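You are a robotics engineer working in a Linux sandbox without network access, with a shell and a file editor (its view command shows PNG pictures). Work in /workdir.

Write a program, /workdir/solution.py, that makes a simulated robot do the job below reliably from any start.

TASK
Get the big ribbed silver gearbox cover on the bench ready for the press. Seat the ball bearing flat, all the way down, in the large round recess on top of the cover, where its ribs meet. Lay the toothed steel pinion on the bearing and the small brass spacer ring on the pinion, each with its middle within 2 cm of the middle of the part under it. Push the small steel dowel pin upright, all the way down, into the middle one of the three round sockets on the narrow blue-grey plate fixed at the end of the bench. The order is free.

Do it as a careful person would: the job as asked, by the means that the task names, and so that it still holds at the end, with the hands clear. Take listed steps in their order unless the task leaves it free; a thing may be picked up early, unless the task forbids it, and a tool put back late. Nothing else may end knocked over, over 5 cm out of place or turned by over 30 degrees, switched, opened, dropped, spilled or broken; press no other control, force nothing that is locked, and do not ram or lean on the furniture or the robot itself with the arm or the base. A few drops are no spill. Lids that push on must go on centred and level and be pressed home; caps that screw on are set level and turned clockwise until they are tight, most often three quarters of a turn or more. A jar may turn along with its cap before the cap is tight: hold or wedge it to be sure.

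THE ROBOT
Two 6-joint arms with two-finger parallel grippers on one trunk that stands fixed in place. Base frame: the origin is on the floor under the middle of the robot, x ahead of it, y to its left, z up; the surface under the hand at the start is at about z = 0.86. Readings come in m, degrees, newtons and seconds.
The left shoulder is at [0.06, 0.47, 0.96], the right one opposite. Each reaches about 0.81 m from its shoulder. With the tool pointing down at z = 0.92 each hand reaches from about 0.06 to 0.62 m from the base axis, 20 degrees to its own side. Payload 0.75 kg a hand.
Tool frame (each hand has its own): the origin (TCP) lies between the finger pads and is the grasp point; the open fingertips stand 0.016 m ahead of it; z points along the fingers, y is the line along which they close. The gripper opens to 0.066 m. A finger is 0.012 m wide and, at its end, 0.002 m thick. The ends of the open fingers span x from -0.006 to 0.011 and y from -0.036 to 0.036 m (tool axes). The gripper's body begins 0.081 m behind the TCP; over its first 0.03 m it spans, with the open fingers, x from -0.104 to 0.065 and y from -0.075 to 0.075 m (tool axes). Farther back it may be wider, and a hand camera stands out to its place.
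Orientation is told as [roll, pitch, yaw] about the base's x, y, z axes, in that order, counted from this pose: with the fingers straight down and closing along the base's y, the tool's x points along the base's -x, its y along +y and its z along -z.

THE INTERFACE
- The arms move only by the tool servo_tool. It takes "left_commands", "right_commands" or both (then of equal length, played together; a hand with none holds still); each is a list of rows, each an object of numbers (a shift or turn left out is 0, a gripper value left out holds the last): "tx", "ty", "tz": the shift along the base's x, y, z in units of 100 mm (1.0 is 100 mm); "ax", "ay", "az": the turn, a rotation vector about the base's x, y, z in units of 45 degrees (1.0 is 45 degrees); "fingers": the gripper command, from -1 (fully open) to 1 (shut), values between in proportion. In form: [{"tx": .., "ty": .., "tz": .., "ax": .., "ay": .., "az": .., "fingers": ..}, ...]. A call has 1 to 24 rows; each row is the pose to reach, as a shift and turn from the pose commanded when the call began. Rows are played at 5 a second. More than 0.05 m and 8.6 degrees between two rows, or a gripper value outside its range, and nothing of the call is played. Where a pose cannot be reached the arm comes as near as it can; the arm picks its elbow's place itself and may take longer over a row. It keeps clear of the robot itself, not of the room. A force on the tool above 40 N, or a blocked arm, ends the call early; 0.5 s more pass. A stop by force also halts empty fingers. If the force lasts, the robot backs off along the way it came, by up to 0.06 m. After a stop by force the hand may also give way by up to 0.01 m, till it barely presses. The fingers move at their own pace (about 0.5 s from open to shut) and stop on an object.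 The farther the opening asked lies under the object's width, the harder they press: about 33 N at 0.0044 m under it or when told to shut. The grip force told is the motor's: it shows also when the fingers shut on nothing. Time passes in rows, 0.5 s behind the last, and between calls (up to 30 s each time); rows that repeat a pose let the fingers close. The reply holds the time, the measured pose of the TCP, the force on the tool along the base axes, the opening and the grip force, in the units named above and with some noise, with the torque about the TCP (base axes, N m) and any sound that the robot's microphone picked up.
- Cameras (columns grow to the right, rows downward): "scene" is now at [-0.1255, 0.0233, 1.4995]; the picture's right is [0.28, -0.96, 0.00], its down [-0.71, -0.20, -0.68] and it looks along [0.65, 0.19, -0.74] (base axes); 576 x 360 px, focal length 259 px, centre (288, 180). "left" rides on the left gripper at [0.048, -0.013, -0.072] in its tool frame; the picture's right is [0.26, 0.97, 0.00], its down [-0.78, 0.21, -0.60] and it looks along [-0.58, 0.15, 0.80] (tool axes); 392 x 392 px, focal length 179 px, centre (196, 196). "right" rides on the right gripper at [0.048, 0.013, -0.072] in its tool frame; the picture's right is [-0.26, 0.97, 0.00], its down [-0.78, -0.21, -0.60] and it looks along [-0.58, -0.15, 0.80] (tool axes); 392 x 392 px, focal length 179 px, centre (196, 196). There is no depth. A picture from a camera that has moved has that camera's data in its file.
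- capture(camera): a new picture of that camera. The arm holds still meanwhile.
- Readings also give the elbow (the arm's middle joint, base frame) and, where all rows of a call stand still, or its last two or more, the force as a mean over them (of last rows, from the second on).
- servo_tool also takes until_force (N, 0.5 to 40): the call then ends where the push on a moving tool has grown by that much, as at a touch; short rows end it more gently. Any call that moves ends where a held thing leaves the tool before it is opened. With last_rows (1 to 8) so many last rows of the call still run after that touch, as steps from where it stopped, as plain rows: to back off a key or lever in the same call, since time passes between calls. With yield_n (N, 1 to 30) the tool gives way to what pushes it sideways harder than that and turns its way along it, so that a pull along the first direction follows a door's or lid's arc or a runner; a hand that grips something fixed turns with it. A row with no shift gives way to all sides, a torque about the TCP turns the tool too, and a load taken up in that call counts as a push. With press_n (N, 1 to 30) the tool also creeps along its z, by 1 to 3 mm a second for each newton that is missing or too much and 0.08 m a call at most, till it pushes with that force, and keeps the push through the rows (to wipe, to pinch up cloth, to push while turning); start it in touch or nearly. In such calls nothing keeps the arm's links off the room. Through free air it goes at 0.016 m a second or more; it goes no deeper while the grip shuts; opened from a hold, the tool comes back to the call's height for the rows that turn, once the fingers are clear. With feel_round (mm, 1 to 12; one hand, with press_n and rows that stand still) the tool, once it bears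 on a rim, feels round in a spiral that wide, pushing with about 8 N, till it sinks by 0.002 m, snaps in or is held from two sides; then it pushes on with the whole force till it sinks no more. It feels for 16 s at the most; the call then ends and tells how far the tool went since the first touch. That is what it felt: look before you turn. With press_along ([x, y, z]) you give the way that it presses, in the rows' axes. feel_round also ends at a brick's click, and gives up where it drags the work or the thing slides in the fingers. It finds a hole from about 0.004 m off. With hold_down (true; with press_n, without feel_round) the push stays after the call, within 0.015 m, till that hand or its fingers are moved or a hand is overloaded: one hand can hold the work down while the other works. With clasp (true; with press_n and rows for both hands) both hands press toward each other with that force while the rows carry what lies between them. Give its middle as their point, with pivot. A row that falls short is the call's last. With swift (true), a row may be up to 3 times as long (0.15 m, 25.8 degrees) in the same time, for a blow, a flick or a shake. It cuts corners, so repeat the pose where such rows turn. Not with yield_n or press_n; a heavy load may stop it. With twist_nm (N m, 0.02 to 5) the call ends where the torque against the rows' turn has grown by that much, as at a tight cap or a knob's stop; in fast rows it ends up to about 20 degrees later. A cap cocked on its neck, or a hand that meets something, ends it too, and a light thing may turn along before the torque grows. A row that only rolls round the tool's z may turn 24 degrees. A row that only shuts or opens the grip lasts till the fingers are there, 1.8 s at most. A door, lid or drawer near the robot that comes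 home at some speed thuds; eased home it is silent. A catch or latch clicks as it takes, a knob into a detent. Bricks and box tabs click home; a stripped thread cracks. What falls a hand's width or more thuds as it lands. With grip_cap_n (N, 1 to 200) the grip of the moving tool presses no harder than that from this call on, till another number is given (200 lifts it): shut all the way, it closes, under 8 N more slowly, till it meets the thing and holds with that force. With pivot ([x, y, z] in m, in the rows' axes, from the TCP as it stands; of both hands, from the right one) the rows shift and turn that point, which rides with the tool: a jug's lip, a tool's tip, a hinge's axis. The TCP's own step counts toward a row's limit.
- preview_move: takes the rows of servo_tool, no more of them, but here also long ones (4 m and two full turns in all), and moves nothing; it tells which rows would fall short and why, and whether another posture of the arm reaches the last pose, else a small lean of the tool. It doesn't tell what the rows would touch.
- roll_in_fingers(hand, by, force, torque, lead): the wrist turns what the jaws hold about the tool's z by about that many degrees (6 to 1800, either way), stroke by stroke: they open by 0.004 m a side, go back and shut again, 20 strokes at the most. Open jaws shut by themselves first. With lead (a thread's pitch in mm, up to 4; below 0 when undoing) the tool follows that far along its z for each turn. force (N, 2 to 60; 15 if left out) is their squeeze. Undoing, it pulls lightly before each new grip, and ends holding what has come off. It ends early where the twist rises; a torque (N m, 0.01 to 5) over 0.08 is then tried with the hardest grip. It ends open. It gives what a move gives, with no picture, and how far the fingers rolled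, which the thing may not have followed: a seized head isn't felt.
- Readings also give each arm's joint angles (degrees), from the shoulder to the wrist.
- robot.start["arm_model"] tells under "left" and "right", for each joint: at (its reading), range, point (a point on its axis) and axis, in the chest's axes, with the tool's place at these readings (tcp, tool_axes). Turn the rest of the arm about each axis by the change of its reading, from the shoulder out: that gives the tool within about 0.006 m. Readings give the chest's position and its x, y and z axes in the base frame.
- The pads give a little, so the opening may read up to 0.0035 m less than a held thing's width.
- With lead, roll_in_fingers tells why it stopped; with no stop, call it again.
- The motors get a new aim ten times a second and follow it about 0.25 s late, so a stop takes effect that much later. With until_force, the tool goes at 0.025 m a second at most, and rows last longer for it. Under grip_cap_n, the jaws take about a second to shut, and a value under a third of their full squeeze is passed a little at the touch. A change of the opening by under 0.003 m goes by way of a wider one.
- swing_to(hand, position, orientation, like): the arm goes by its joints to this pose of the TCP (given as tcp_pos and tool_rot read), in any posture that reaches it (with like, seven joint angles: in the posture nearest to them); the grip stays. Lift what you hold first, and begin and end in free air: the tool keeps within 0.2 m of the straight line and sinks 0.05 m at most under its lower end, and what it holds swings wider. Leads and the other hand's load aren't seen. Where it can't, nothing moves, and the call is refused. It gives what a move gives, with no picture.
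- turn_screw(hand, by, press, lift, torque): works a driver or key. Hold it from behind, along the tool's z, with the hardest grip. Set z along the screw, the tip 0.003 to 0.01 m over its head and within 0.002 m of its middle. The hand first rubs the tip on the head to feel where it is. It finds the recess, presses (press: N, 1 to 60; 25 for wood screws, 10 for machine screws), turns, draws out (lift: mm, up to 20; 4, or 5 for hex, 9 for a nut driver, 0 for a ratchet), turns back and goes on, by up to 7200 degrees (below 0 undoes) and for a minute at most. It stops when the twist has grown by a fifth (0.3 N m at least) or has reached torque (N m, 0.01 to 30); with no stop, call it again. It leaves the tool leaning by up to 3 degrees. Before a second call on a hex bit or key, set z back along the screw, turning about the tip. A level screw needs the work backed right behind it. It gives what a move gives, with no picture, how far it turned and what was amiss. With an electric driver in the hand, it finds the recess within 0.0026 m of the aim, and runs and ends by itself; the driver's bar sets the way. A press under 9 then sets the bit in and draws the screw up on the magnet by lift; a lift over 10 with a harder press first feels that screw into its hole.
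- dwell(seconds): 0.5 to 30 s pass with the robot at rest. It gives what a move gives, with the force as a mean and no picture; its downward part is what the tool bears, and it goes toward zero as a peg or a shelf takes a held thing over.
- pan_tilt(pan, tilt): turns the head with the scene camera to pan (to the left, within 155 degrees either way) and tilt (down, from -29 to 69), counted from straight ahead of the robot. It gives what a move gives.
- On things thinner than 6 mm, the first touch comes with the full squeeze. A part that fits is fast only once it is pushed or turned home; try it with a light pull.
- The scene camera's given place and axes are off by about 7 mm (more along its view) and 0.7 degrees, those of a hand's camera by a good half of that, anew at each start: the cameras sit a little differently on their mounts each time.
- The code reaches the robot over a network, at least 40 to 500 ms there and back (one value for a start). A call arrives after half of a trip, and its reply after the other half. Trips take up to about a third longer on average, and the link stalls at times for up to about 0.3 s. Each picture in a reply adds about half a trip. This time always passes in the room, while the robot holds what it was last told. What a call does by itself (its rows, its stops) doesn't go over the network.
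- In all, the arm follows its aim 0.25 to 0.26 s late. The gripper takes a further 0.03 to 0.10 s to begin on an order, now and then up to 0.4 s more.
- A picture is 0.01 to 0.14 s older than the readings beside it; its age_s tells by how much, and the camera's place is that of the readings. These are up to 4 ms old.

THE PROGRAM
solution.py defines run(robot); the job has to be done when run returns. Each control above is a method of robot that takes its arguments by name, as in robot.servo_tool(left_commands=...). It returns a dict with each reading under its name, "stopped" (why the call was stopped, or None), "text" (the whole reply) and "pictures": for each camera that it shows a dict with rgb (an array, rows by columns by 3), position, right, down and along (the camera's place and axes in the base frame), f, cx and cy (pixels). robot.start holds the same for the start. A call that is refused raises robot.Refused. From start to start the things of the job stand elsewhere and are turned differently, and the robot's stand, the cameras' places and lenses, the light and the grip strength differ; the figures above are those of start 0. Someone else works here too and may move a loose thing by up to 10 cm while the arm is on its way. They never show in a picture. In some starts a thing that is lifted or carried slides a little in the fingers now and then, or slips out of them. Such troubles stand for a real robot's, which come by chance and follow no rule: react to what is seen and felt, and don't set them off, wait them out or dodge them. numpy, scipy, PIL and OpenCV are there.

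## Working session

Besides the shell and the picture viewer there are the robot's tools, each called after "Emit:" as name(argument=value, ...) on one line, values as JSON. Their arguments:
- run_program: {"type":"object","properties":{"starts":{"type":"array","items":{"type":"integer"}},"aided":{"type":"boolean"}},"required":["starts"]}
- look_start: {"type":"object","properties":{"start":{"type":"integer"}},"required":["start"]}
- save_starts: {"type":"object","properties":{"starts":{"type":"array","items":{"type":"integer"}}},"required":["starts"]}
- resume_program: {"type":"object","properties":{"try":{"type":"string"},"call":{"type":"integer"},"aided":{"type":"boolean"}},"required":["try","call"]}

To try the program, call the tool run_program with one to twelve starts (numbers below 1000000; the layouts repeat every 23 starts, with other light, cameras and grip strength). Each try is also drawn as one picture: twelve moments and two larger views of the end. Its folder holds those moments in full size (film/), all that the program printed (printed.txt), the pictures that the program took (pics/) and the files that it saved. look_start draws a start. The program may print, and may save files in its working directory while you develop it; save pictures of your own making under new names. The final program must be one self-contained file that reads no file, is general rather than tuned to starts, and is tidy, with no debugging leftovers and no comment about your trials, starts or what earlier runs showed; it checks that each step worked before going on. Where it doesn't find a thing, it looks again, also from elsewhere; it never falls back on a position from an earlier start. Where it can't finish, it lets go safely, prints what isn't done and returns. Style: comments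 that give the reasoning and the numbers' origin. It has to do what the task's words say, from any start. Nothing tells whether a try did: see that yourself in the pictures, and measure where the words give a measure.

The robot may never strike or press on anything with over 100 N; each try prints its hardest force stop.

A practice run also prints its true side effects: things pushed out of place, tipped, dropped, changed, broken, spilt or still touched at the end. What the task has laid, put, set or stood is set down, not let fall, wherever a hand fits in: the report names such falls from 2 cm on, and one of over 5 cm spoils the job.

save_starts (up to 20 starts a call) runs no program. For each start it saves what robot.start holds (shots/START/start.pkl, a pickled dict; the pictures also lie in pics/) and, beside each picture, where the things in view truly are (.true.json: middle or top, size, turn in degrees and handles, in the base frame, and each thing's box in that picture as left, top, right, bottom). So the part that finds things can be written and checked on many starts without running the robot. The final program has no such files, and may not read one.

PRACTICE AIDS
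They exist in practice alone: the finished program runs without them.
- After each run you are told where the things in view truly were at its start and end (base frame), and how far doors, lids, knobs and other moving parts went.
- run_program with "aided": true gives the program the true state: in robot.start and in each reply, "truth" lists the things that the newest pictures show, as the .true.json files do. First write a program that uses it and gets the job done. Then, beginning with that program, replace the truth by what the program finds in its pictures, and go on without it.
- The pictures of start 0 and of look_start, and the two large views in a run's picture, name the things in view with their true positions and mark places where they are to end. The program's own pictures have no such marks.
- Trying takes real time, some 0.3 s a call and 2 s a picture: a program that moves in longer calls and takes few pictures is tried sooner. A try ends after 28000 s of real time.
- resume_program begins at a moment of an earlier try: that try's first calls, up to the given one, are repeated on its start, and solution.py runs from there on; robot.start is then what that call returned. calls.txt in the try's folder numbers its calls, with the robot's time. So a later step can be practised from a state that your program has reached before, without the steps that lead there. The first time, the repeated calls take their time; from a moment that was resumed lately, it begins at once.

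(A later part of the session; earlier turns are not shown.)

```bash
cd /workdir; cat dev/hook.py dev/fv.py dev/ed.py dev/jl.py dev/pt.py dev/b1.py; ls runs/024_start0 runs/024_start0/pics | head -40
```

```text
# ---- dev hook
import pickle, traceback, time
np.set_printoptions(precision=1,suppress=True,linewidth=200)
LOG=[];TRUTH={};LAST={};OUT=[];NC=[0]
D6=np.repeat([MM,DEG],3)
def say(*a): OUT.append('%3d '%NC[0]+' '.join(str(x) for x in a))
_print=print
def print(*a): say('!!',*a); _print(NC[0],*a)
class Spy:
    def __init__(s,r):
        s._r=r; s.start=r.start; s.Refused=r.Refused; s._take('start',{},r.start)
    def _take(s,n,kw,rep):
        for t in rep.get('truth') or []: TRUTH[t['name']]=t
        LAST.update(rep); LOG.append(('call',n,kw,dict(rep)))
        if rep.get('stopped'): say('  [stop]',rep['stopped'])
    def __getattr__(s,n):
        def f(**kw):
            rep=getattr(s._r,n)(**kw); NC[0]+=1; s._take(n,kw,rep); return rep
        return f
NAMES={'cover':'cover bearing seat','ball bearing':'ball bearing','pinion':'steel pinion','spacer ring':'twelve millimetre brass spacer','dowel pin':'dowel pin','socket plate':'middle dowel socket'}
def tr(shape):
    t=TRUTH.get(NAMES.get(shape.name)); return 'T%s/%s'%(t.get('centre',t.get('top')),t.get('tilt')) if t else ''
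def fr(f,shape=None): return '%s %.1f'%(f[:3,3]/MM,slant(f)/DEG)+(' x%s'%(f[:3,0]/DEG) if shape is PIN else '')
_bf=View.best_fit
def _spyfit(self,shape,exp,*a,**k):
    f=_bf(self,shape,exp,*a,**k); LOG.append(('fit',shape.name,self.edges(shape,f.pose).astype(np.float32),inverse(self.camera)@f.pose,f.share,f.hits,np.packbits(self.hidden),self.camera.copy(),exp,NC[0]))
    say('   fit',shape.name,'%.2f/%d'%(f.share,f.hits),fr(f.pose,shape),'d',gap(f.pose,exp)/D6,tr(shape)); return f
View.best_fit=_spyfit
def wrap(cls,name,before=None,after=None):
    old=getattr(cls,name)
    def new(self,*a,**k):
        if before: before(self,*a,**k)
        r=old(self,*a,**k)
        if after: after(self,r,*a,**k)
        return r
    setattr(cls,name,new)
def _rel(job,r,arm,shape,*a,**k):
    if arm.load and r:
        e=arm.tool@arm.held@(PIN_FOOT if arm.load is PIN else pose()); say('     rel',(e[:3,3]-job.at[shape][:3,3])/MM,e[:2,2]/DEG,'w %.1f'%(arm.opening/MM),'F',LAST.get(arm.side+'_wrist_force'))
wrap(Job,'locate',after=_rel)
wrap(Job,'survey',after=lambda j,r:say('survey',*['%s %s'%(s.name[:6],np.round(f[:2,3]/MM)) for s,f in j.at.items()]))
wrap(Job,'anchor',after=lambda j,r,arm:say('anchor',arm.side,arm.offsets/DEG,'sd',np.sqrt(np.diag(arm.doubt))/DEG))
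wrap(Job,'choose',after=lambda j,g,arm,shape,gs:say('grasp',shape.name,list(gs).index(g),'room %.0f'%(room(carry(j.at[shape]@g.tool,hand_points(g.opening)),j.things(shape)).min()/MM)))
wrap(Job,'inspect',after=lambda j,r,arm,shape,*a:say('PLACED',shape.name,fr(j.placed[shape],shape) if shape in j.placed else 'no',tr(shape)))
wrap(Arm,'calibrate',before=lambda a,p:setattr(a,'_m',a.mount),after=lambda a,r,p:say('mount',r,gap(a.mount,a._m)/D6))
wrap(Arm,'grip',after=lambda a,r,o,*k:say('   grip w %.1f'%(a.opening/MM),'tip',a.tip/MM) if o==0 else None)
wrap(Arm,'sink',before=lambda a,d,*k,**kw:setattr(a,'_z',a.tip[2]),after=lambda a,r,d,*k,**kw:say('   sink %.1f -> %.1f'%(d/MM,(a._z-a.tip[2])/MM),LAST.get(a.side+'_wrist_force')))
wrap(Arm,'trim',before=lambda a,*k,**kw:setattr(a,'_n',NC[0]),after=lambda a,r,g,point=TIP,**kw:say('   trim',NC[0]-a._n,'left',gap(g@pose(point),a.tool@pose(point))/D6))
_run=run
def run(robot):
    t=time.process_time()
    try: _run(Spy(robot))
    except BaseException: _print(traceback.format_exc()[-600:]); say(traceback.format_exc())
    _print('calls',NC[0],'t %.0f cpu %.0f'%(LAST['t'],time.process_time()-t))
    open('trace.txt','w').write('\n'.join(OUT)+'\n'); pickle.dump(LOG,open('log.pkl','wb'))
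# fv.py run [filter] : draw fits (by call numbers or shape prefix)
from pt import *
run=sys.argv[1]; LOG=pickle.load(open(run+'/log.pkl','rb')); sel=sys.argv[2].split(','); half=int(sys.argv[3]) if len(sys.argv)>3 else 80; sc=int(sys.argv[4]) if len(sys.argv)>4 else 2; cols=int(sys.argv[5]) if len(sys.argv)>5 else 4
ims=[]; pic=None
for l in LOG:
    if l[0]=='call' and l[1]=='capture': pic=list(l[3]['pictures'].values())[0]
    if l[0]=='fit' and any((s.isdigit() and int(s)==l[9]) or l[1].startswith(s) or s=='%d%s'%(l[9],l[1][0]) for s in sel):
        v=View(pic,np.eye(4)); v.rgb=pic['rgb'].copy(); hid=np.unpackbits(l[6])[:392*392].reshape(392,392)>0
        v.rgb=np.clip(255*(v.rgb/255.)**.75,0,255).astype(np.uint8); v.rgb[hid,0]=np.minimum(v.rgb[hid,0].astype(int)+35,255)
        c=v.project(l[3][:3,3]); im=draw(v,[(l[2],l[3],(0,255,0))],sc,(c[0],c[1],half)).copy()
        cv2.putText(im,'%d %s %.2f/%d'%(l[9],l[1][:6],l[4],l[5]),(3,12),0,.45,(0,255,255),1); ims.append(im)
cv2.imwrite('v/a.png',grid(ims,min(cols,len(ims))))
def sub(f,a,b):
    f='/workdir/src/'+{1:'1_geometry',2:'2_shapes',3:'3_view',4:'4_arm',5:'5_plan',6:'6_job'}[f]+'.py'
    s=open(f).read(); assert s.count(a)==1,(f,s.count(a),a); open(f,'w').write(s.replace(a,b))
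def span(f,a,b,new):
    f='/workdir/src/'+{1:'1_geometry',2:'2_shapes',3:'3_view',4:'4_arm',5:'5_plan',6:'6_job'}[f]+'.py'
    s=open(f).read(); assert s.count(a)==1,(f,s.count(a),a); i=s.index(a); j=s.index(b,i+1) if b else len(s); open(f,'w').write(s[:i]+new+s[j:])
import sys,pickle,numpy as np
sys.path.insert(0,'/workdir')
np.set_printoptions(precision=2,suppress=True,linewidth=200)
def lib():
    import glob; ns={}
    exec(compile(''.join(open(f).read() for f in sorted(glob.glob('/workdir/src/*.py'))),'lib','exec'),ns); return ns
if __name__=='__main__':
    ns=lib(); globals().update(ns)
    LOG=pickle.load(open(sys.argv[1]+'/log.pkl','rb')); side=sys.argv[2]; a,b=int(sys.argv[3]),int(sys.argv[4])
    calls=[l for l in LOG if l[0]=='call']
    class Rb: start=calls[0][3]
    A=Arm(Rb,side); cmd=A.forward(A.joints)[0]; qc=A.joints.copy(); last=A.joints.copy()
    for i,(_,n,kw,rep) in enumerate(calls):
        if n=='servo_tool' and side+'_commands' in kw:
            r=kw[side+'_commands'][-1]; st=np.array([r.get(k,0) for k in('tx','ty','tz','ax','ay','az')])*np.repeat([.1,45*DEG],3)
            cmd=nudged(cmd,st); q=A.solve(cmd,qc); A.read(rep)
            if a<=i<=b: print(i,len(kw[side+'_commands']),'dc',(q-qc)/DEG,'dq',(A.joints-last)/DEG,'c-q',(q-A.joints)/DEG,'tcp',np.array(rep[side+'_tcp_pos'])*1e3,rep[side+'_wrist_force'])
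            qc=q; last=A.joints.copy()
from jl import *
globals().update(lib())
import json,glob,time
def loadv(f,fingers=True):
    d=json.load(open(f[:-4]+'.json')); d['rgb']=cv2.imread(f)[...,::-1].copy(); v=View(d,camera_pose(d)); v.rgb=d['rgb']; return v
def draw(view,items,sc=3,crop=None):
    im=cv2.resize(view.rgb[...,::-1],None,fx=sc,fy=sc,interpolation=cv2.INTER_CUBIC)
    for edges,frame,col in items:
        for p in view.project(carry(frame,edges[:,:3])): 
            if np.abs(p).max()<3000: cv2.circle(im,(int((p[0]+.5)*sc),int((p[1]+.5)*sc)),1,col,-1)
    if crop is not None:
        c=np.clip(crop[:2],crop[2],np.array(view.hidden.shape[::-1])-crop[2]).astype(int); h=crop[2]; im=im[(c[1]-h)*sc:(c[1]+h)*sc,(c[0]-h)*sc:(c[0]+h)*sc]
    return im
def grid(ims,cols):
    while len(ims)%cols: ims=ims+[np.zeros_like(ims[0])]
    return np.vstack([np.hstack(ims[i:i+cols]) for i in range(0,len(ims),cols)])

def run(robot):
    j=Job(robot); arm=j.left
    for a in j.arms: a.calibrate(robot.start["pictures"][a.side])
    for k in range(3):
        try:
            j.free_hands(); j.survey(); j.anchor(arm); j.take(arm,BEARING); break
        except Trouble as t: print(t)
    nominal = facing(arm.heading(j.place_of(COVER)), 20 * DEG)
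    def over(rise,d=(0,0)): return holding(arm.held, j.place_of(COVER) + np.r_[np.array(d)*MM,COVER.height + rise], nominal)
    j.travel(arm, arm.leaning(over(0.018)), speed=0.12)
    for d in [(0,0),(1.5,0),(0,1.5),(-1.5,0),(0,-1.5),(1,1),(-2,-2)]:
        j.align(arm, COVER, lambda: over(0.004,d), pose(), 1.2*MM)
        t=LAST['t']
        rep=arm.send([{'tx':0}]*3,press_n=8,feel_round=3,press_along=[0,0,-1])
        arm.read(rep); arm.slack=np.zeros(6); arm.command=arm.forward(arm.joints)[0]
        say('FEEL',d,'%.1f s'%(rep['t']-t),rep['stopped'],[l for l in rep['text'].split('\n') if ':' not in l[:22]])
        j.relocate(arm,COVER)
        arm.move(raised(arm.tool,0.012),speed=0.03)
runs/024_start0:
calls.txt
film
film.png
log.pkl
pics
printed.txt
solution.py
trace.txt

runs/024_start0/pics:
000_left.json
000_left.png
000_right.json
000_right.png
000_scene.json
000_scene.png
006_scene.json
006_scene.png
009_left.json
009_left.png
011_left.json
011_left.png
016_left.json
016_left.png
024_scene.json
024_scene.png
027_left.json
027_left.png
029_left.json
029_left.png
034_left.json
034_left.png
038_left.json
038_left.png
052_left.json
052_left.png
056_left.json
056_left.png
067_left.json
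```

```bash
cd /workdir; sed -n 1,110p runs/024_start0/trace.txt | cut -c1-190
```

```text
  0 mount True [-1.4  4.9  2.4  0.1 -0.1 -0.4]
  0 mount True [ 3.6 -1.7  0.5 -0.2 -0.   0.2]
  4 survey cover [560. 208.] socket [ 612. -160.] ball b [354.  68.] pinion [334. 342.] spacer [262. -54.] dowel  [432. -68.]
  6    fit cover 0.95/757 [576.3 211.1 916.6] 4.2 d [16.3  3.1  5.6 -0.2 -4.2 -1.7] T[0.57, 0.22, 0.911]/None
  6 anchor left [ 0.  -0.6  1.   1.7  3.4  0.2] sd [1.5 1.2 2.  0.4 0.9 2. ]
  8    fit cover 0.90/94 [555.6 214.6 910.6] 0.4 d [ 4.2  1.  -0.4  0.4 -0.1  0.2] T[0.57, 0.22, 0.911]/None
  8    fit ball bearing 0.92/307 [347.   75.  859.6] 0.1 d [ 1.6  1.4 -0.4 -0.1 -0.1  4.5] T[0.365, 0.076, 0.868]/0
  8 grasp ball bearing 0 room 47
 12    fit ball bearing 0.03/8 [351.2  86.9 860.3] 0.0 d [ 4.1 11.9  0.3 -0.  -0.  -0. ] T[0.339, 0.146, 0.868]/0
 12 !! the ball bearing is not where it was
 18 survey cover [561. 208.] socket [ 611. -158.] ball b [330. 138.] pinion [334. 342.] spacer [262. -54.] dowel  [432. -68.]
 20    fit cover 0.94/672 [552.6 213.8 912.5] 0.1 d [-8.1  6.   1.5 -0.  -0.1 -0.1] T[0.57, 0.22, 0.911]/None
 20 anchor left [ 0.  -0.2  0.4  1.7  3.7  0.8] sd [1.5 1.1 1.8 0.4 0.7 1.4]
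 22    fit ball bearing 0.94/314 [321.2 144.7 859.3] 0.1 d [-1.   1.  -0.7 -0.1  0.  -4.8] T[0.339, 0.146, 0.868]/0
 22 grasp ball bearing 0 room 63
 26    fit ball bearing 0.86/254 [323.7 143.7 858.3] 0.4 d [ 1.6 -0.2 -1.7  0.4  0.1 -0.2] T[0.339, 0.146, 0.868]/0
 27    trim 1 left [ 0.7 -0.7 -0.1 -0.8 -0.7  0.2]
 29    fit ball bearing 0.77/178 [324.8 142.3 859.7] 0.2 d [ 0.2  0.2 -0.3  0.2 -0.  -0.1] T[0.339, 0.146, 0.868]/0
 37    trim 8 left [ 0.8 -1.5  3.1 -0.6 -0.2 -0.2]
 38    grip w 20.9 tip [303.3 127.  865.1]
 40    fit ball bearing 0.75/160 [323.4 143.7 895. ] 0.3 d [-2.4  1.7  0.2 -0.1 -0.2 -0. ] T[0.337, 0.148, 0.903]/0
 43    fit ball bearing 0.77/162 [554.6 214.  939.7] 0.3 d [-2.9  0.6  0.2 -0.1 -0.2 -0. ] T[0.568, 0.22, 0.947]/1
 43    fit cover 0.79/190 [555.6 214.  913.2] 0.3 d [ 2.8  0.4  2.2 -0.2 -0.2  0.5] T[0.57, 0.22, 0.911]/None
 43      rel [-1.  -0.1 26.5] [ 0.3 -0.3] w 20.9 F [10.7, -5.6, -2.2]
 51    trim 8 left [-1.2 -0.4 -1.4 -0.2 -0.5 -2.3]
 52    fit ball bearing 0.75/159 [557.2 214.2 929. ] 0.5 d [-3.   0.5  0.3 -0.1 -0.2  0. ] T[0.571, 0.22, 0.938]/1
 52    fit cover 0.74/167 [556.  213.7 911.3] 0.0 d [-0.  -0.1  0.3 -0.  -0.  -0.1] T[0.57, 0.22, 0.911]/None
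 52      rel [ 1.2  0.4 17.7] [ 0.5 -0.2] w 20.9 F [4.6, -2.1, -2.1]
 55    trim 3 left [ 0.3 -0.1 -0.6 -0.3 -1.  -1.8]
 56    fit ball bearing 0.74/157 [555.7 213.8 927.9] 1.1 d [-3.1  0.5  0.3 -0.2 -0.1  0. ] T[0.569, 0.22, 0.937]/1
 56    fit cover 0.73/163 [556.1 213.6 911.2] 0.1 d [ 0.  -0.1  0.2 -0.1  0.   0.1] T[0.57, 0.22, 0.911]/None
 56      rel [-0.4  0.1 16.7] [ 1.1 -0.2] w 20.9 F [0.9, -0.7, -3.5]
 57    sink 13.5 -> 6.1 [-3.5, 1.6, 5.7]
 58    fit ball bearing 0.79/168 [556.  214.2 921.8] 1.8 d [-3.2  0.5  0.4 -0.1  0.1  0. ] T[0.57, 0.22, 0.932]/2
 58    fit cover 0.71/151 [556.6 214.1 910.6] 0.2 d [ 0.5  0.3 -0.4 -0.1  0.2 -0. ] T[0.57, 0.22, 0.911]/None
 58      rel [-0.6  0.2 11.2] [ 1.5 -0.7] w 20.9 F [-3.5, 1.6, 5.7]
 63    fit ball bearing 0.81/271 [555.9 214.9 917.3] 9.8 d [-1.   0.7  6.4  7.   6.8 -0. ] T[0.57, 0.22, 0.926]/10
 63    fit cover 0.89/328 [556.7 214.  911.3] 0.1 d [-0.2 -0.2  0.3  0.  -0.1  0. ] T[0.57, 0.22, 0.911]/None
 63 PLACED ball bearing no T[0.57, 0.22, 0.926]/10
 64    grip w 0.0 tip [548.7 189.3 966.4]
 67    trim 2 left [-0.1 -0.1 -1.5  0.   0.2 -0. ]
 68    sink 27.4 -> 7.6 [-3.1, 3.1, 20.0]
 71    fit ball bearing 0.70/233 [555.9 214.  917. ] 9.2 d [-0.5 -0.   6.   5.9  7.   0. ] T[0.57, 0.22, 0.926]/10
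 71    fit cover 0.90/380 [556.2 213.5 911.4] 0.0 d [-0.2 -0.5  0.4 -0.  -0.   0.1] T[0.57, 0.22, 0.911]/None
 71 PLACED ball bearing no T[0.57, 0.22, 0.926]/10
 72    grip w 0.0 tip [544.1 229.1 977.8]
 75    trim 2 left [ 0.1 -0.2 -1.2 -0.2  0.1  0.1]
 76    sink 26.5 -> 7.0 [-8.0, 4.1, 14.0]
 79    fit ball bearing 0.69/231 [555.9 214.4 916.6] 9.4 d [-0.2  0.8  5.5  6.4  6.9  0. ] T[0.57, 0.22, 0.926]/10
 79    fit cover 0.90/368 [556.3 213.9 910.9] 0.1 d [ 0.2  0.2 -0.1  0.1 -0.1 -0. ] T[0.57, 0.22, 0.911]/None
 79 PLACED ball bearing no T[0.57, 0.22, 0.926]/10
 80    grip w 0.0 tip [546.8 225.5 981. ]
 82    trim 1 left [ 1.3 -0.2 -1.   0.3 -0.1  0.3]
 83    sink 26.4 -> 7.1 [-13.8, 7.7, 10.1]
 85 !! the ball bearing is not seen in its place
 94 survey cover [560. 210.] socket [ 612. -159.] ball b [556. 214.] pinion [334. 342.] spacer [262. -54.] dowel  [432. -68.]
 96    fit cover 0.85/635 [555.2 213.  911.3] 0.1 d [-5.   3.2  0.3  0.  -0.1 -0.2] T[0.57, 0.22, 0.911]/None
 96 anchor left [ 0.   0.4 -0.5  1.7  4.   1.2] sd [1.6 0.9 1.4 0.3 0.6 1.1]
 97    fit ball bearing 0.77/258 [555.  213.2 915.4] 9.6 d [-0.   0.5  4.3  6.7  7.   0. ] T[0.57, 0.22, 0.926]/10
 97    fit cover 0.93/543 [554.9 212.7 911. ] 0.0 d [-0. -0.  0.  0. -0. -0.] T[0.57, 0.22, 0.911]/None
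 97 PLACED ball bearing no T[0.57, 0.22, 0.926]/10
 99    fit cover 0.82/467 [555.  213.2 910.2] 0.1 d [ 0.3  0.6 -0.8 -0.1 -0.   0.1] T[0.57, 0.22, 0.911]/None
 99    fit ball bearing 0.29/96 [590.3 196.9 860.1] 0.0 d [ 35.4 -16.3   0.1   0.   -0.    0. ] T[0.57, 0.22, 0.926]/10
 99 !! the ball bearing is not where the head camera showed it
108 survey cover [561. 209.] socket [ 610. -160.] ball b [555. 213.] pinion [334. 342.] spacer [262. -54.] dowel  [432. -68.]
110    fit cover 0.86/638 [554.3 213.1 911.4] 0.0 d [-6.6  3.8  0.4  0.   0.  -0. ] T[0.57, 0.22, 0.911]/None
110 anchor left [ 0.   0.3 -0.5  1.7  4.   1.1] sd [1.6 0.9 1.4 0.3 0.6 1. ]
111    fit ball bearing 0.78/260 [554.  213.8 915.4] 9.6 d [-0.5  0.7  4.2  6.5  7.  -0. ] T[0.57, 0.22, 0.926]/10
111    fit cover 0.94/542 [553.9 213.3 911.1] 0.1 d [-0.5  0.2  0.1  0.1  0.1 -0. ] T[0.57, 0.22, 0.911]/None
111 PLACED ball bearing no T[0.57, 0.22, 0.926]/10
113    fit cover 0.80/457 [555.9 213.  911. ] 0.2 d [ 1.6 -0.1 -0.  -0.  -0.2  0.1] T[0.57, 0.22, 0.911]/None
113    fit ball bearing 0.28/94 [580.3 203.7 858.5] 0.1 d [25.9 -9.9 -1.5  0.1  0.1 -2.3] T[0.57, 0.22, 0.926]/10
113 !! the ball bearing is not where the head camera showed it
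122 survey cover [561. 209.] socket [ 612. -160.] ball b [554. 214.] pinion [334. 342.] spacer [262. -54.] dowel  [432. -68.]
124    fit cover 0.86/638 [554.5 212.9 911.2] 0.1 d [-6.8  3.7  0.2 -0.   0.1 -0.1] T[0.57, 0.22, 0.911]/None
124 anchor left [ 0.   0.4 -0.5  1.6  4.   1.2] sd [1.7 0.9 1.4 0.3 0.6 0.9]
125    fit ball bearing 0.75/250 [554.6 213.8 915.8] 10.0 d [-0.2  0.7  4.7  7.   7.2 -0. ] T[0.57, 0.22, 0.926]/10
125    fit cover 0.94/548 [554.7 213.  911.1] 0.0 d [-0.  -0.   0.1 -0.   0.   0. ] T[0.57, 0.22, 0.911]/None
125 PLACED ball bearing no T[0.57, 0.22, 0.926]/10
127    fit cover 0.80/458 [555.3 213.5 910.6] 0.1 d [ 0.5  0.4 -0.4  0.  -0.1  0.1] T[0.57, 0.22, 0.911]/None
127    fit ball bearing 0.26/88 [591.5 196.3 859.7] 0.0 d [ 36.8 -17.5  -0.3  -0.    0.    0. ] T[0.57, 0.22, 0.926]/10
127 !! the ball bearing is not where the head camera showed it
136 survey cover [561. 209.] socket [ 611. -160.] ball b [555. 214.] pinion [334. 342.] spacer [262. -54.] dowel  [432. -68.]
138    fit cover 0.85/626 [554.8 213.  911.1] 0.1 d [-6.3  3.6  0.1 -0.   0.  -0.1] T[0.57, 0.22, 0.911]/None
138 anchor left [ 0.   0.4 -0.5  1.6  4.   1.3] sd [1.7 0.9 1.4 0.3 0.6 0.9]
139    fit ball bearing 0.77/258 [555.2 213.4 915.1] 9.3 d [ 0.2  0.3  4.   6.2  6.9 -0. ] T[0.57, 0.22, 0.926]/10
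139    fit cover 0.94/535 [555.  213.1 911. ] 0.0 d [-0. -0.  0. -0.  0.  0.] T[0.57, 0.22, 0.911]/None
139 PLACED ball bearing no T[0.57, 0.22, 0.926]/10
141    fit cover 0.82/470 [555.6 213.6 910.8] 0.1 d [ 0.6  0.5 -0.2  0.1 -0.1  0. ] T[0.57, 0.22, 0.911]/None
141    fit ball bearing 0.28/92 [591.2 196.6 860.3] 0.1 d [ 36.  -16.9   0.3  -0.   -0.   -0. ] T[0.57, 0.22, 0.926]/10
141 !! the ball bearing is not where the head camera showed it
150 survey cover [561. 210.] socket [ 612. -160.] ball b [555. 213.] pinion [334. 342.] spacer [264. -54.] dowel  [432. -68.]
152    fit cover 0.85/628 [554.4 213.6 911. ] 0.1 d [-7.   4.   0.   0.   0.1 -0.1] T[0.57, 0.22, 0.911]/None
152 anchor left [ 0.   0.4 -0.5  1.6  4.   1.4] sd [1.7 0.9 1.4 0.3 0.6 0.9]
153    fit ball bearing 0.75/249 [554.3 214.3 915.5] 10.0 d [-0.4  0.7  4.4  6.8  7.2 -0. ] T[0.57, 0.22, 0.926]/10
153    fit cover 0.94/543 [554.4 213.7 911.1] 0.1 d [-0.3  0.2  0.1  0.   0.1  0. ] T[0.57, 0.22, 0.911]/None
153 PLACED ball bearing no T[0.57, 0.22, 0.926]/10
155    fit cover 0.81/460 [556.  213.5 911. ] 0.2 d [ 1.2 -0.1 -0.   0.  -0.2  0.1] T[0.57, 0.22, 0.911]/None
155    fit ball bearing 0.28/92 [591.4 197.5 861. ] 0.1 d [ 36.7 -16.7   1.   -0.   -0.1  -0.1] T[0.57, 0.22, 0.926]/10
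155 !! the ball bearing is not where the head camera showed it
164 survey cover [562. 210.] socket [ 611. -160.] ball b [555. 214.] pinion [334. 342.] spacer [262. -54.] dowel  [432. -68.]
167    fit socket plate 0.98/363 [ 630.3 -144.2  873. ] 2.0 d [18.9 15.8  5.  -0.9 -1.7  4.4] T[0.63, -0.15, 0.868]/None
170    fit socket plate 0.90/333 [ 621.2 -142.6  868.1] 0.5 d [-1.3  3.   0.1  0.4 -0.2  0.6] T[0.63, -0.15, 0.868]/None
170 anchor right [ 0.  -0.4  0.5  1.2  1.5  1.1] sd [1.5 1.1 1.8 0.6 0.8 1. ]
172    fit dowel pin 0.72/65 [435.4 -58.4 866. ] 0.0 x[57.3  1.2 -0. ] d [-5.7 -4.4 -0.  -0.   0.   1.2] T[0.445, -0.06, 0.866]/90
172 grasp dowel pin 0 room 28
176    fit dowel pin 0.83/75 [437.7 -59.1 866. ] 0.0 x[57.3  0.4 -0. ] d [ 2.3 -0.8 -0.  -0.   0.  -0.7] T[0.445, -0.06, 0.866]/90
177    trim 1 left [ 0.3 -0.7  0.3  0.   0.6  0.1]
178    sink 25.6 -> 18.2 [-3.8, -4.5, 8.3]
180    fit dowel pin 0.94/85 [435.9 -58.9 866.8] 0.1 x[57.3  0.5 -0.1] d [-1.8  0.2 -0.1 -0.   0.   0.1] T[0.445, -0.06, 0.866]/90
```

```bash
cd /workdir; sed -n 3,75p runs/024_start7/trace.txt | cut -c1-170; echo; grep -n -B6 -A3 '!!' runs/024_start13/trace.txt | cut -c1-170
```

```text
  4 survey cover [526. 176.] socket [ 578. -190.] ball b [298. 136.] pinion [282. 270.] spacer [248. -64.] dowel  [ 398. -102.]
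  6    fit cover 0.51/360 [517.5 168.5 912.3] 2.1 d [-8.5 -7.5  1.3 -1.9  0.7 -1.7] T[0.52, 0.17, 0.911]/None
  6 anchor left [ 0.  -0.   0.1 -2.   0.3 -0.2] sd [1.5 1.3 2.  0.5 0.9 2. ]
  8    fit ball bearing 0.99/329 [292.2 137.4 858.2] 0.3 d [-0.9 -1.5 -1.8  0.   0.3  3.3] T[0.291, 0.13, 0.868]/0
  8 grasp ball bearing 0 room 52
 12    fit ball bearing 0.86/243 [294.7 135.1 859. ] 0.3 d [ 0.4  0.4 -1.   0.2  0.2  0. ] T[0.291, 0.13, 0.868]/0
 15    trim 3 left [-0.2 -0.8 -1.5 -0.6 -0.1 -0.6]
 17    fit ball bearing 0.78/176 [295.8 134.1 859.8] 0.1 d [ 0.4 -0.2 -0.2  0.   0.1  0. ] T[0.291, 0.13, 0.868]/0
 18    trim 1 left [ 0.8 -0.6 -0.8  0.1  0.2  0.2]
 19    grip w 20.6 tip [274.2 119.3 868.9]
 21    fit ball bearing 0.74/162 [296.4 132.2 896. ] 0.4 d [-1.5  0.9  0.3  0.2 -0.1  0. ] T[0.292, 0.128, 0.904]/1
 24    fit ball bearing 0.70/155 [519.8 178.6 937. ] 0.4 d [-1.7  0.2  0.3 -0.  -0.1  0. ] T[0.517, 0.172, 0.945]/0
 24    fit cover 0.29/71 [516.  180.  913.4] 0.2 d [-5.1  1.1  2.4 -0.2 -0.1  0.5] T[0.52, 0.17, 0.911]/None
 24 !! the cover is not where it was
 25    grip w 20.6 tip [507.6 156.5 946.2]
 28    sink 23.9 -> 14.7 [-8.4, 14.8, 6.0]
 36 survey cover [526. 176.] socket [ 577. -189.] ball b [308.  10.] pinion [282. 270.] spacer [248. -64.] dowel  [ 398. -102.]
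 38    fit cover 0.95/727 [523.7 177.9 913.3] 0.3 d [-2.3  1.9  2.3  0.2 -0.3  2.5] T[0.52, 0.17, 0.911]/None
 38 anchor left [ 0.   0.7 -1.  -1.7  0.5 -1.4] sd [1.5 0.9 1.4 0.4 0.5 1.2]
 40    fit ball bearing 0.95/316 [307.6   4.9 859.4] 0.1 d [ 1.9 -4.9 -0.6  0.  -0.1 -4.9] T[0.303, 0.001, 0.868]/0
 40 grasp ball bearing 0 room 24
 44    fit ball bearing 0.85/235 [307.8   4.8 858.3] 0.1 d [ 0.4 -0.1 -1.7  0.1  0.  -3. ] T[0.303, 0.001, 0.868]/0
 46    trim 2 left [-0.  -0.7  0.1 -0.9 -0.2 -1. ]
 48    fit ball bearing 0.65/151 [308.7   4.8 858.9] 0.2 d [ 0.8 -0.2 -1.1  0.   0.2  0.2] T[0.303, 0.001, 0.868]/0
 49    trim 1 left [-0.3 -0.   0.7  0.1  0.4 -0.1]
 50    grip w 21.0 tip [284.8  -6.5 867. ]
 52    fit ball bearing 0.60/130 [305.8   3.6 889.5] 0.4 d [-1.4  0.6  0.1 -0.5 -0.5  0. ] T[0.3, 0.0, 0.898]/0
 55    fit ball bearing 0.71/158 [522.4 173.  939.6] 4.7 d [-0.8 -1.  -1.1 -3.3 -4.4  0. ] T[0.518, 0.168, 0.947]/5
 55    fit cover 0.81/201 [523.1 175.4 913.8] 0.3 d [-0.6 -0.5  2.8 -0.3 -0.  -0.2] T[0.52, 0.17, 0.911]/None
 55      rel [-0.7 -2.4 25.8] [-3.5  2.9] w 20.5 F [-12.3, 9.0, -9.3]
 58    trim 3 left [ 0.   0.4 -1.1  0.6  0.3  1.2]
 59    fit ball bearing 0.72/158 [522.8 175.6 929.3] 0.5 d [-1.  -0.9 -1.  -3.2 -4.2  0. ] T[0.519, 0.169, 0.938]/1
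 59    fit cover 0.82/204 [523.  176.  911.8] 0.1 d [-0.   0.1  0.8 -0.   0.1  0. ] T[0.52, 0.17, 0.911]/None
 59      rel [-0.1 -0.4 17.5] [-0.2  0.5] w 20.4 F [-0.2, 0.2, -3.6]
 60    sink 14.3 -> 11.7 [-0.6, 0.4, 1.7]
 61    fit ball bearing 0.76/168 [523.4 176.  917.2] 0.3 d [-0.9 -0.9 -1.1 -3.2 -4.4 -0. ] T[0.52, 0.17, 0.926]/0
 61    fit cover 0.79/189 [523.4 175.9 911.5] 0.0 d [ 0.1 -0.   0.5  0.   0.  -0. ] T[0.52, 0.17, 0.911]/None
 61      rel [-0.1  0.2  5.7] [ 0.3 -0.1] w 20.5 F [-0.6, 0.4, 1.7]
 66    fit ball bearing 0.75/250 [523.6 176.2 910.5] 0.3 d [-0.1  0.5 -0.8  0.2  0.2 -0. ] T[0.52, 0.17, 0.92]/0
 66    fit cover 0.93/359 [523.5 175.7 910.8] 0.0 d [-0.1  0.  -0.2  0.  -0.   0.1] T[0.52, 0.17, 0.911]/None
 66 PLACED ball bearing [ 0.   0.5 -0.3] 0.3 T[0.52, 0.17, 0.92]/0
 68    fit cover 0.96/591 [524.  176.3 911.7] 0.2 d [ 0.5  0.6  0.7  0.1 -0.2 -0. ] T[0.52, 0.17, 0.911]/None
 68 anchor left [ 0.   0.6 -0.8 -1.7  0.4 -1.6] sd [1.6 0.9 1.4 0.3 0.6 1.1]
 69    fit ball bearing 0.90/302 [523.7 176.1 909.9] 0.3 d [ 0.4  0.2 -1.3  0.1  0.4 -0. ] T[0.52, 0.17, 0.92]/0
 69    fit cover 0.96/593 [523.3 175.9 911.2] 0.1 d [ 0.   0.   0.2  0.1 -0.1  0. ] T[0.52, 0.17, 0.911]/None
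 69 PLACED ball bearing [ 0.4  0.2 -1.3] 0.4 T[0.52, 0.17, 0.92]/0
 71    fit pinion 1.00/179 [276.7 266.3 860.4] 0.1 d [-2.8 -3.7  0.4  0.   0.1  0. ] T[0.274, 0.264, 0.871]/0
 71 grasp pinion 0 room 66
 75    fit pinion 0.95/141 [276.5 267.4 859.7] 0.1 d [ 0.2  0.7 -0.3  0.1  0.  -0.1] T[0.274, 0.264, 0.871]/0
 78    trim 3 left [-1.   0.9 -0.8 -0.9 -0.9 -0.5]
 80    fit pinion 0.94/113 [276.8 267.5 859.8] 0.1 d [ 0.2  0.2 -0.2  0.1  0.1 -0. ] T[0.274, 0.264, 0.871]/0
 82    trim 2 left [ 0.3  0.5 -0.7 -0.2 -0.3  0.2]
 83    grip w 25.6 tip [260.2 249.3 874.1]
 85    fit pinion 0.89/100 [274.2 266.9 895. ] 0.4 d [-2.5 -0.3  0.2  0.1  0.3  0. ] T[0.272, 0.264, 0.906]/0
 87    fit pinion 0.92/102 [525.  174.6 929.9] 2.8 d [-1.  -1.3 -0.6 -2.3 -3.2  0. ] T[0.522, 0.169, 0.942]/3
 87    fit cover 0.88/183 [522.8 175.4 911.3] 0.2 d [-0.3 -0.3  0.3 -0.2  0.1  0. ] T[0.52, 0.17, 0.911]/None
 87      rel [ 2.2 -0.8 18.7] [-2.3  1.6] w 25.4 F [0.5, 0.4, -3.8]
 88    trim 1 left [ 0.2 -1.1  1.4 -0.   0.2  0.3]
 89    fit pinion 0.90/101 [523.  176.8 930.6] 0.2 d [-1.  -1.3 -0.6 -2.4 -3.1 -0. ] T[0.52, 0.171, 0.943]/0
 89    fit cover 0.85/187 [523.  175.9 911.2] 0.0 d [-0.1  0.2  0.2  0.  -0.  -0. ] T[0.52, 0.17, 0.911]/None
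 89      rel [ 0.1  0.9 19.4] [-0.2  0.1] w 25.4 F [-4.4, 3.2, -7.2]
 90    sink 11.4 -> 2.8 [-9.5, 6.1, 3.2]
 91    fit pinion 0.91/101 [522.5 177.1 927.7] 0.2 d [-0.9 -1.3 -0.6 -2.2 -3.4 -0.1] T[0.519, 0.171, 0.94]/0
 91    fit cover 0.88/192 [523.1 175.7 911. ] 0.1 d [ 0.1 -0.2  0.  -0.   0.   0. ] T[0.52, 0.17, 0.911]/None
 91      rel [-0.6  1.3 16.6] [-0.2 -0.2] w 25.4 F [-9.5, 6.1, 3.2]
 96    fit pinion 0.99/178 [522.2 177.1 928. ] 0.3 d [-1.   1.3 -0.   0.3  0.1  0. ] T[0.519, 0.171, 0.94]/0
 96    fit cover 0.94/353 [522.9 175.9 910.9] 0.2 d [-0.2  0.1 -0.1  0.1 -0.2  0.1] T[0.52, 0.17, 0.911]/None
 96 PLACED pinion [-0.7  1.3 17. ] 0.3 T[0.519, 0.171, 0.94]/0
 98    fit cover 0.96/529 [523.1 175.7 911.6] 0.1 d [ 0.5  0.   0.6  0.  -0.1  0. ] T[0.52, 0.17, 0.911]/None
 98 anchor left [ 0.   0.5 -0.6 -1.7  0.2 -1.7] sd [1.7 0.4 0.7 0.3 0.4 1.2]
 99    fit pinion 0.98/176 [522.3 176.9 927.5] 0.4 d [-0.3  1.2 -0.6  0.1  0.4 -0. ] T[0.519, 0.171, 0.94]/0
 99    fit cover 0.97/530 [522.6 175.7 910.9] 0.1 d [-0.1  0.  -0.1  0.  -0.1 -0. ] T[0.52, 0.17, 0.911]/None
 99 PLACED pinion [-0.2  1.2 16.5] 0.5 T[0.519, 0.171, 0.94]/0

10- 12    fit ball bearing 0.89/249 [315.6  90.8 860.5] 0.4 d [ 0.6  0.5  0.5  0.4 -0.1 -0.5] T[0.306, 0.073, 0.868]/0
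11- 13    trim 1 left [-0.7  1.  -1.5 -0.2 -0.1 -0.3]
12- 15    fit ball bearing 0.83/200 [315.9  90.1 860.7] 0.4 d [ 0.1  0.   0.7  0.4 -0.1  0. ] T[0.306, 0.073, 0.868]/0
13- 18    trim 3 left [-0.  -0.4 -1.   0.2 -0.1  0.7]
14- 19    grip w 20.2 tip [294.2  74.3 869.3]
15- 20   [stop] stopped in row 8 (left hand): the held thing left the tool; the commanded pose is now the measured one
16: 20 !! the left arm was stopped: stopped in row 8 (left hand): the held thing left the tool; the commanded pose is now the measured one
17- 21    grip w 0.0 tip [293.8  72.5 906. ]
18- 27 survey cover [506. 168.] socket [ 555. -192.] ball b [294.  76.] pinion [264. 232.] spacer [206.  88.] dowel  [ 380. -104.]
19- 29    fit cover 0.95/792 [525.8 191.9 913.1] 0.3 d [19.8 23.9  2.1 -0.2 -0.3  1.7] T[0.52, 0.17, 0.911]/None
--
64- 85    fit pinion 0.97/146 [278.1 244.6 860. ] 0.1 d [0.2 0.1 0.  0.1 0.1 0. ] T[0.271, 0.233, 0.871]/0
65- 86    trim 1 left [ 0.3  0.4 -0.9 -0.7 -0.5  0. ]
66- 88    fit pinion 0.93/113 [278.2 244.3 860.2] 0.0 d [ 0.1 -0.4  0.2  0.   0.  -0. ] T[0.271, 0.233, 0.871]/0
67- 88    trim 0 left [-0.1 -1.  -0.5  0.  -0.1 -0. ]
68- 89    grip w 25.7 tip [261.  228.  874.1]
69- 91    fit pinion 0.23/30 [270.6 237.1 885.5] 10.0 d [ -9.5  -3.1 -14.1   5.6  -8.2  -1.7] T[0.27, 0.213, 0.871]/0
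70: 91 !! the pinion is no longer held as it was
71- 92   [stop] stopped in row 1 (left hand): the held thing left the tool; the commanded pose is now the measured one
72- 92    grip w 0.0 tip [262.8 224.4 913.3]
73- 97 survey cover [506. 168.] socket [ 556. -192.] pinion [262. 212.] spacer [206.  88.] dowel  [ 380. -104.]
--
154-199 PLACED dowel pin [ 0.  0. 25.] 90.0 x[  0.    0.  -57.3] T[0.58, -0.201, 0.893]/0
155-203    fit cover 0.91/533 [528.5 192.1 910.8] 0.1 d [ 2.1 24.8 -0.2  0.1 -0.1 -0.2] T[0.52, 0.17, 0.911]/None
156-203 anchor left [ 0.   1.  -1.2 -6.9  1.9  0.1] sd [1.8 0.5 0.7 0.3 0.4 0.8]
157-204    fit spacer ring 0.85/78 [530.4 190.8 946.8] 1.4 d [ 2.3 -1.  -3.1  1.3  0.7  0. ] T[0.519, 0.169, 0.957]/0
158-204    fit cover 0.96/535 [528.3 191.6 912. ] 0.1 d [ 0.2 -0.2  1.  -0.  -0.1  0. ] T[0.52, 0.17, 0.911]/None
159-204 PLACED spacer ring [ 2.1 -0.9 34.8] 1.5 T[0.519, 0.169, 0.957]/0
160:205 !! not done: nothing
```

```bash
cd /workdir/dev; python3 jl.py ../runs/024_start0 left 27 40 | cut -c1-220; python3 jl.py ../runs/024_start0 left 43 62 | cut -c1-220
```

```text
27 6 dc [-0.01  1.51  0.01  0.06  0.65 -0.05] dq [-0.1   1.4   0.19  0.3   0.59 -0.4 ] c-q [ 0.43 -0.03 -0.49 -1.86  0.03  2.15] tcp [311.  119.8 906. ] [1.7, -3.7, -1.1]
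28 8 dc [ 0.1   1.4   2.11 -0.89 -4.59  1.16] dq [ 0.05  1.35  2.57 -0.69 -4.57  0.8 ] c-q [ 0.49  0.02 -0.95 -2.07  0.01  2.51] tcp [309.5 121.9 887.3] [-5.0, 7.2, -4.9]
30 6 dc [ 0.    0.01 -0.   -0.07 -0.72  0.06] dq [ 0.04 -0.01 -0.26 -0.32 -0.83  0.6 ] c-q [ 0.45  0.03 -0.69 -1.82  0.12  1.97] tcp [312.2 118.3 890. ] [2.9, -3.8, 0.5]
31 6 dc [ 0.    0.26  0.    0.25  0.32 -0.42] dq [ 0.16  0.46  0.01  0.42  0.52 -0.6 ] c-q [ 0.28 -0.17 -0.7  -1.98 -0.07  2.15] tcp [309.2 119.2 885.8] [-0.1, -1.3, -0.6]
32 6 dc [-0.   -0.18 -0.01 -0.75 -0.19  0.89] dq [ 0.03 -0.39  0.   -1.12 -0.7   1.3 ] c-q [ 0.25  0.04 -0.71 -1.62  0.44  1.74] tcp [312.2 117.8 889.8] [1.4, -1.4, 0.1]
33 6 dc [-0.    0.19  0.    0.29  0.5  -0.04] dq [-0.09  0.53 -0.02  0.3   0.98 -0.  ] c-q [ 0.34 -0.29 -0.68 -1.63 -0.04  1.7 ] tcp [310.5 121.  884.5] [0.9, -0.3, -4.1]
34 6 dc [ 0.   -0.31 -0.    0.22 -0.46 -0.44] dq [ 0.02 -0.86  0.    0.5  -0.49 -0.6 ] c-q [ 0.33  0.26 -0.69 -1.92 -0.02  1.86] tcp [310.9 118.3 891.7] [4.9, -8.4, 1.2]
35 6 dc [-0.    0.54  0.   -0.29  0.01  0.1 ] dq [ 0.01  0.77  0.03 -0.7   0.3   0.5 ] c-q [ 0.31  0.03 -0.71 -1.51 -0.31  1.47] tcp [310.8 120.6 885.3] [-0.6, 1.4, -2.2]
36 6 dc [-0.   -0.23 -0.    0.34 -0.32 -0.24] dq [ 0.01 -0.45 -0.01  0.8  -0.79 -0.9 ] c-q [ 0.31  0.25 -0.71 -1.98  0.17  2.13] tcp [311.1 117.2 889.8] [2.5, -3.4, -0.6]
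37 6 dc [-0.    0.21 -0.   -0.41  0.5   0.48] dq [-0.03  0.61 -0.05 -0.41  0.87  0.4 ] c-q [ 0.34 -0.16 -0.66 -1.98 -0.2   2.21] tcp [310.4 120.4 884.3] [-0.7, 0.0, -3.0]
38 8 dc [0. 0. 0. 0. 0. 0.] dq [-0.07 -0.01 -0.1   0.21  0.2  -0.2 ] c-q [ 0.41 -0.15 -0.56 -2.19 -0.4   2.41] tcp [310.5 120.5 884.7] [-3.3, 3.3, 0.3]
39 8 dc [-0.07 -3.54 -3.04  0.93  6.65 -1.09] dq [-0.02 -3.47 -3.02  0.2   6.44  0.1 ] c-q [ 0.36 -0.21 -0.58 -1.45 -0.19  1.21] tcp [312.1 120.5 919.5] [4.1, -4.7, -3.8]
44 6 dc [-0.01  1.03  0.1  -0.2  -0.48  1.06] dq [ 0.15  0.63  0.38 -0.29 -0.83  1.3 ] c-q [ 0.25 -0.71 -1.19 -1.    0.56  0.53] tcp [555.5 188.5 956.1] [-4.6, 2.5, -5.2]
45 6 dc [ 0.    0.26  0.03 -0.33 -0.02 -0.73] dq [-0.02  0.44  0.01 -0.21  0.23 -1.2 ] c-q [ 0.28 -0.89 -1.17 -1.13  0.31  1.  ] tcp [555.1 189.8 951.5] [2.9, -1.9, -4.1]
46 6 dc [ 0.01 -0.19 -0.   -0.02 -0.01 -1.46] dq [ 0.01 -0.03 -0.02  0.    0.   -1.5 ] c-q [ 0.28 -1.04 -1.15 -1.15  0.29  1.04] tcp [555.1 189.7 952. ] [-1.2, 0.4, -6.7]
47 6 dc [ 0.   -0.12 -0.01 -0.    0.   -0.  ] dq [-0.14 -0.03 -0.07  0.19  0.1  -0.1 ] c-q [ 0.42 -1.13 -1.09 -1.34  0.2   1.14] tcp [555.6 190.5 952.5] [3.5, -2.4, -3.8]
48 6 dc [-0.01  0.03 -0.05  0.03 -0.48  4.14] dq [ 0.04 -0.03 -0.03 -0.19 -0.61  4.6 ] c-q [ 0.37 -1.08 -1.11 -1.11  0.33  0.68] tcp [557.5 189.5 953.8] [0.5, -0.4, -3.1]
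49 6 dc [-0.    0.   -0.01  0.01  0.01  0.81] dq [ 0.01  0.01 -0.1  -0.1   0.2   0.8 ] c-q [ 0.36 -1.08 -1.03 -1.    0.14  0.68] tcp [557.4 189.8 954.1] [-5.0, 2.7, -6.3]
50 6 dc [ 0.   -0.    0.01  0.19 -0.01 -0.89] dq [-0.03 -0.02 -0.02  0.49  0.09 -1.3 ] c-q [ 0.4  -1.07 -1.   -1.31  0.04  1.09] tcp [556.7 189.  954.2] [-9.3, 5.3, -7.5]
51 6 dc [ 0.   -0.    0.   -0.17 -0.   -0.21] dq [ 0.02  0.   -0.09 -0.49 -0.09 -0.2 ] c-q [ 0.38 -1.07 -0.9  -0.98  0.13  1.08] tcp [557.9 189.7 955. ] [4.6, -2.1, -2.1]
53 6 dc [ 0.   -0.01  0.01  0.35  0.33 -1.17] dq [-0.02 -0.05  0.05  0.8   0.32 -1.1 ] c-q [ 0.4  -1.03 -0.94 -1.43  0.14  1.01] tcp [555.7 188.5 954.6] [-7.0, 4.5, -6.9]
54 6 dc [ 0.    0.12  0.02 -0.4  -0.01 -0.48] dq [ 0.02  0.14 -0.05 -0.69 -0.02 -0.5 ] c-q [ 0.38 -1.05 -0.86 -1.13  0.15  1.03] tcp [556.9 189.9 953.8] [5.8, -4.1, -1.6]
55 6 dc [-0.    0.   -0.01  0.22  0.01  0.72] dq [-0.03 -0.   -0.06  0.29  0.14  0.9 ] c-q [ 0.4  -1.04 -0.81 -1.2   0.02  0.85] tcp [556.3 189.6 954. ] [0.9, -0.7, -3.5]
57 8 dc [-0.    2.37  0.24  0.01 -0.08  0.02] dq [-0.02  0.61  0.07 -0.08 -0.22 -0.1 ] c-q [ 0.41  0.72 -0.65 -1.11  0.17  0.97] tcp [556.8 189.6 947.8] [-3.5, 1.6, 5.7]
59 2 dc [-0.01 -1.81 -0.1  -0.09 -0.17 -0.11] dq [ 0.02 -0.01 -0.   -0.02  0.    0.  ] c-q [ 0.38 -1.07 -0.75 -1.18 -0.    0.87] tcp [556.8 189.6 948. ] [6.0, -3.1, -1.5]
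60 5 dc [0. 0. 0. 0. 0. 0.] dq [-0.04 -0.04  0.    0.02 -0.02 -0.  ] c-q [ 0.42 -1.03 -0.75 -1.2   0.02  0.87] tcp [557.1 189.7 948.3] [4.7, -3.0, -1.0]
61 9 dc [-0.04 -0.79 -5.47  0.18  6.18 -0.36] dq [-0.   -0.88 -5.91  0.1   6.23 -0.4 ] c-q [ 0.38 -0.93 -0.31 -1.12 -0.02  0.9 ] tcp [559.4 188.7 987.5] [-0.8, 0.8, -3.4]
62 3 dc [0. 0. 0. 0. 0. 0.] dq [ 0.02 -0.01 -0.01 -0.19  0.09 -0.  ] c-q [ 0.36 -0.93 -0.29 -0.92 -0.11  0.9 ] tcp [559.4 189.1 987.6] [1.3, 0.1, -1.6]
```

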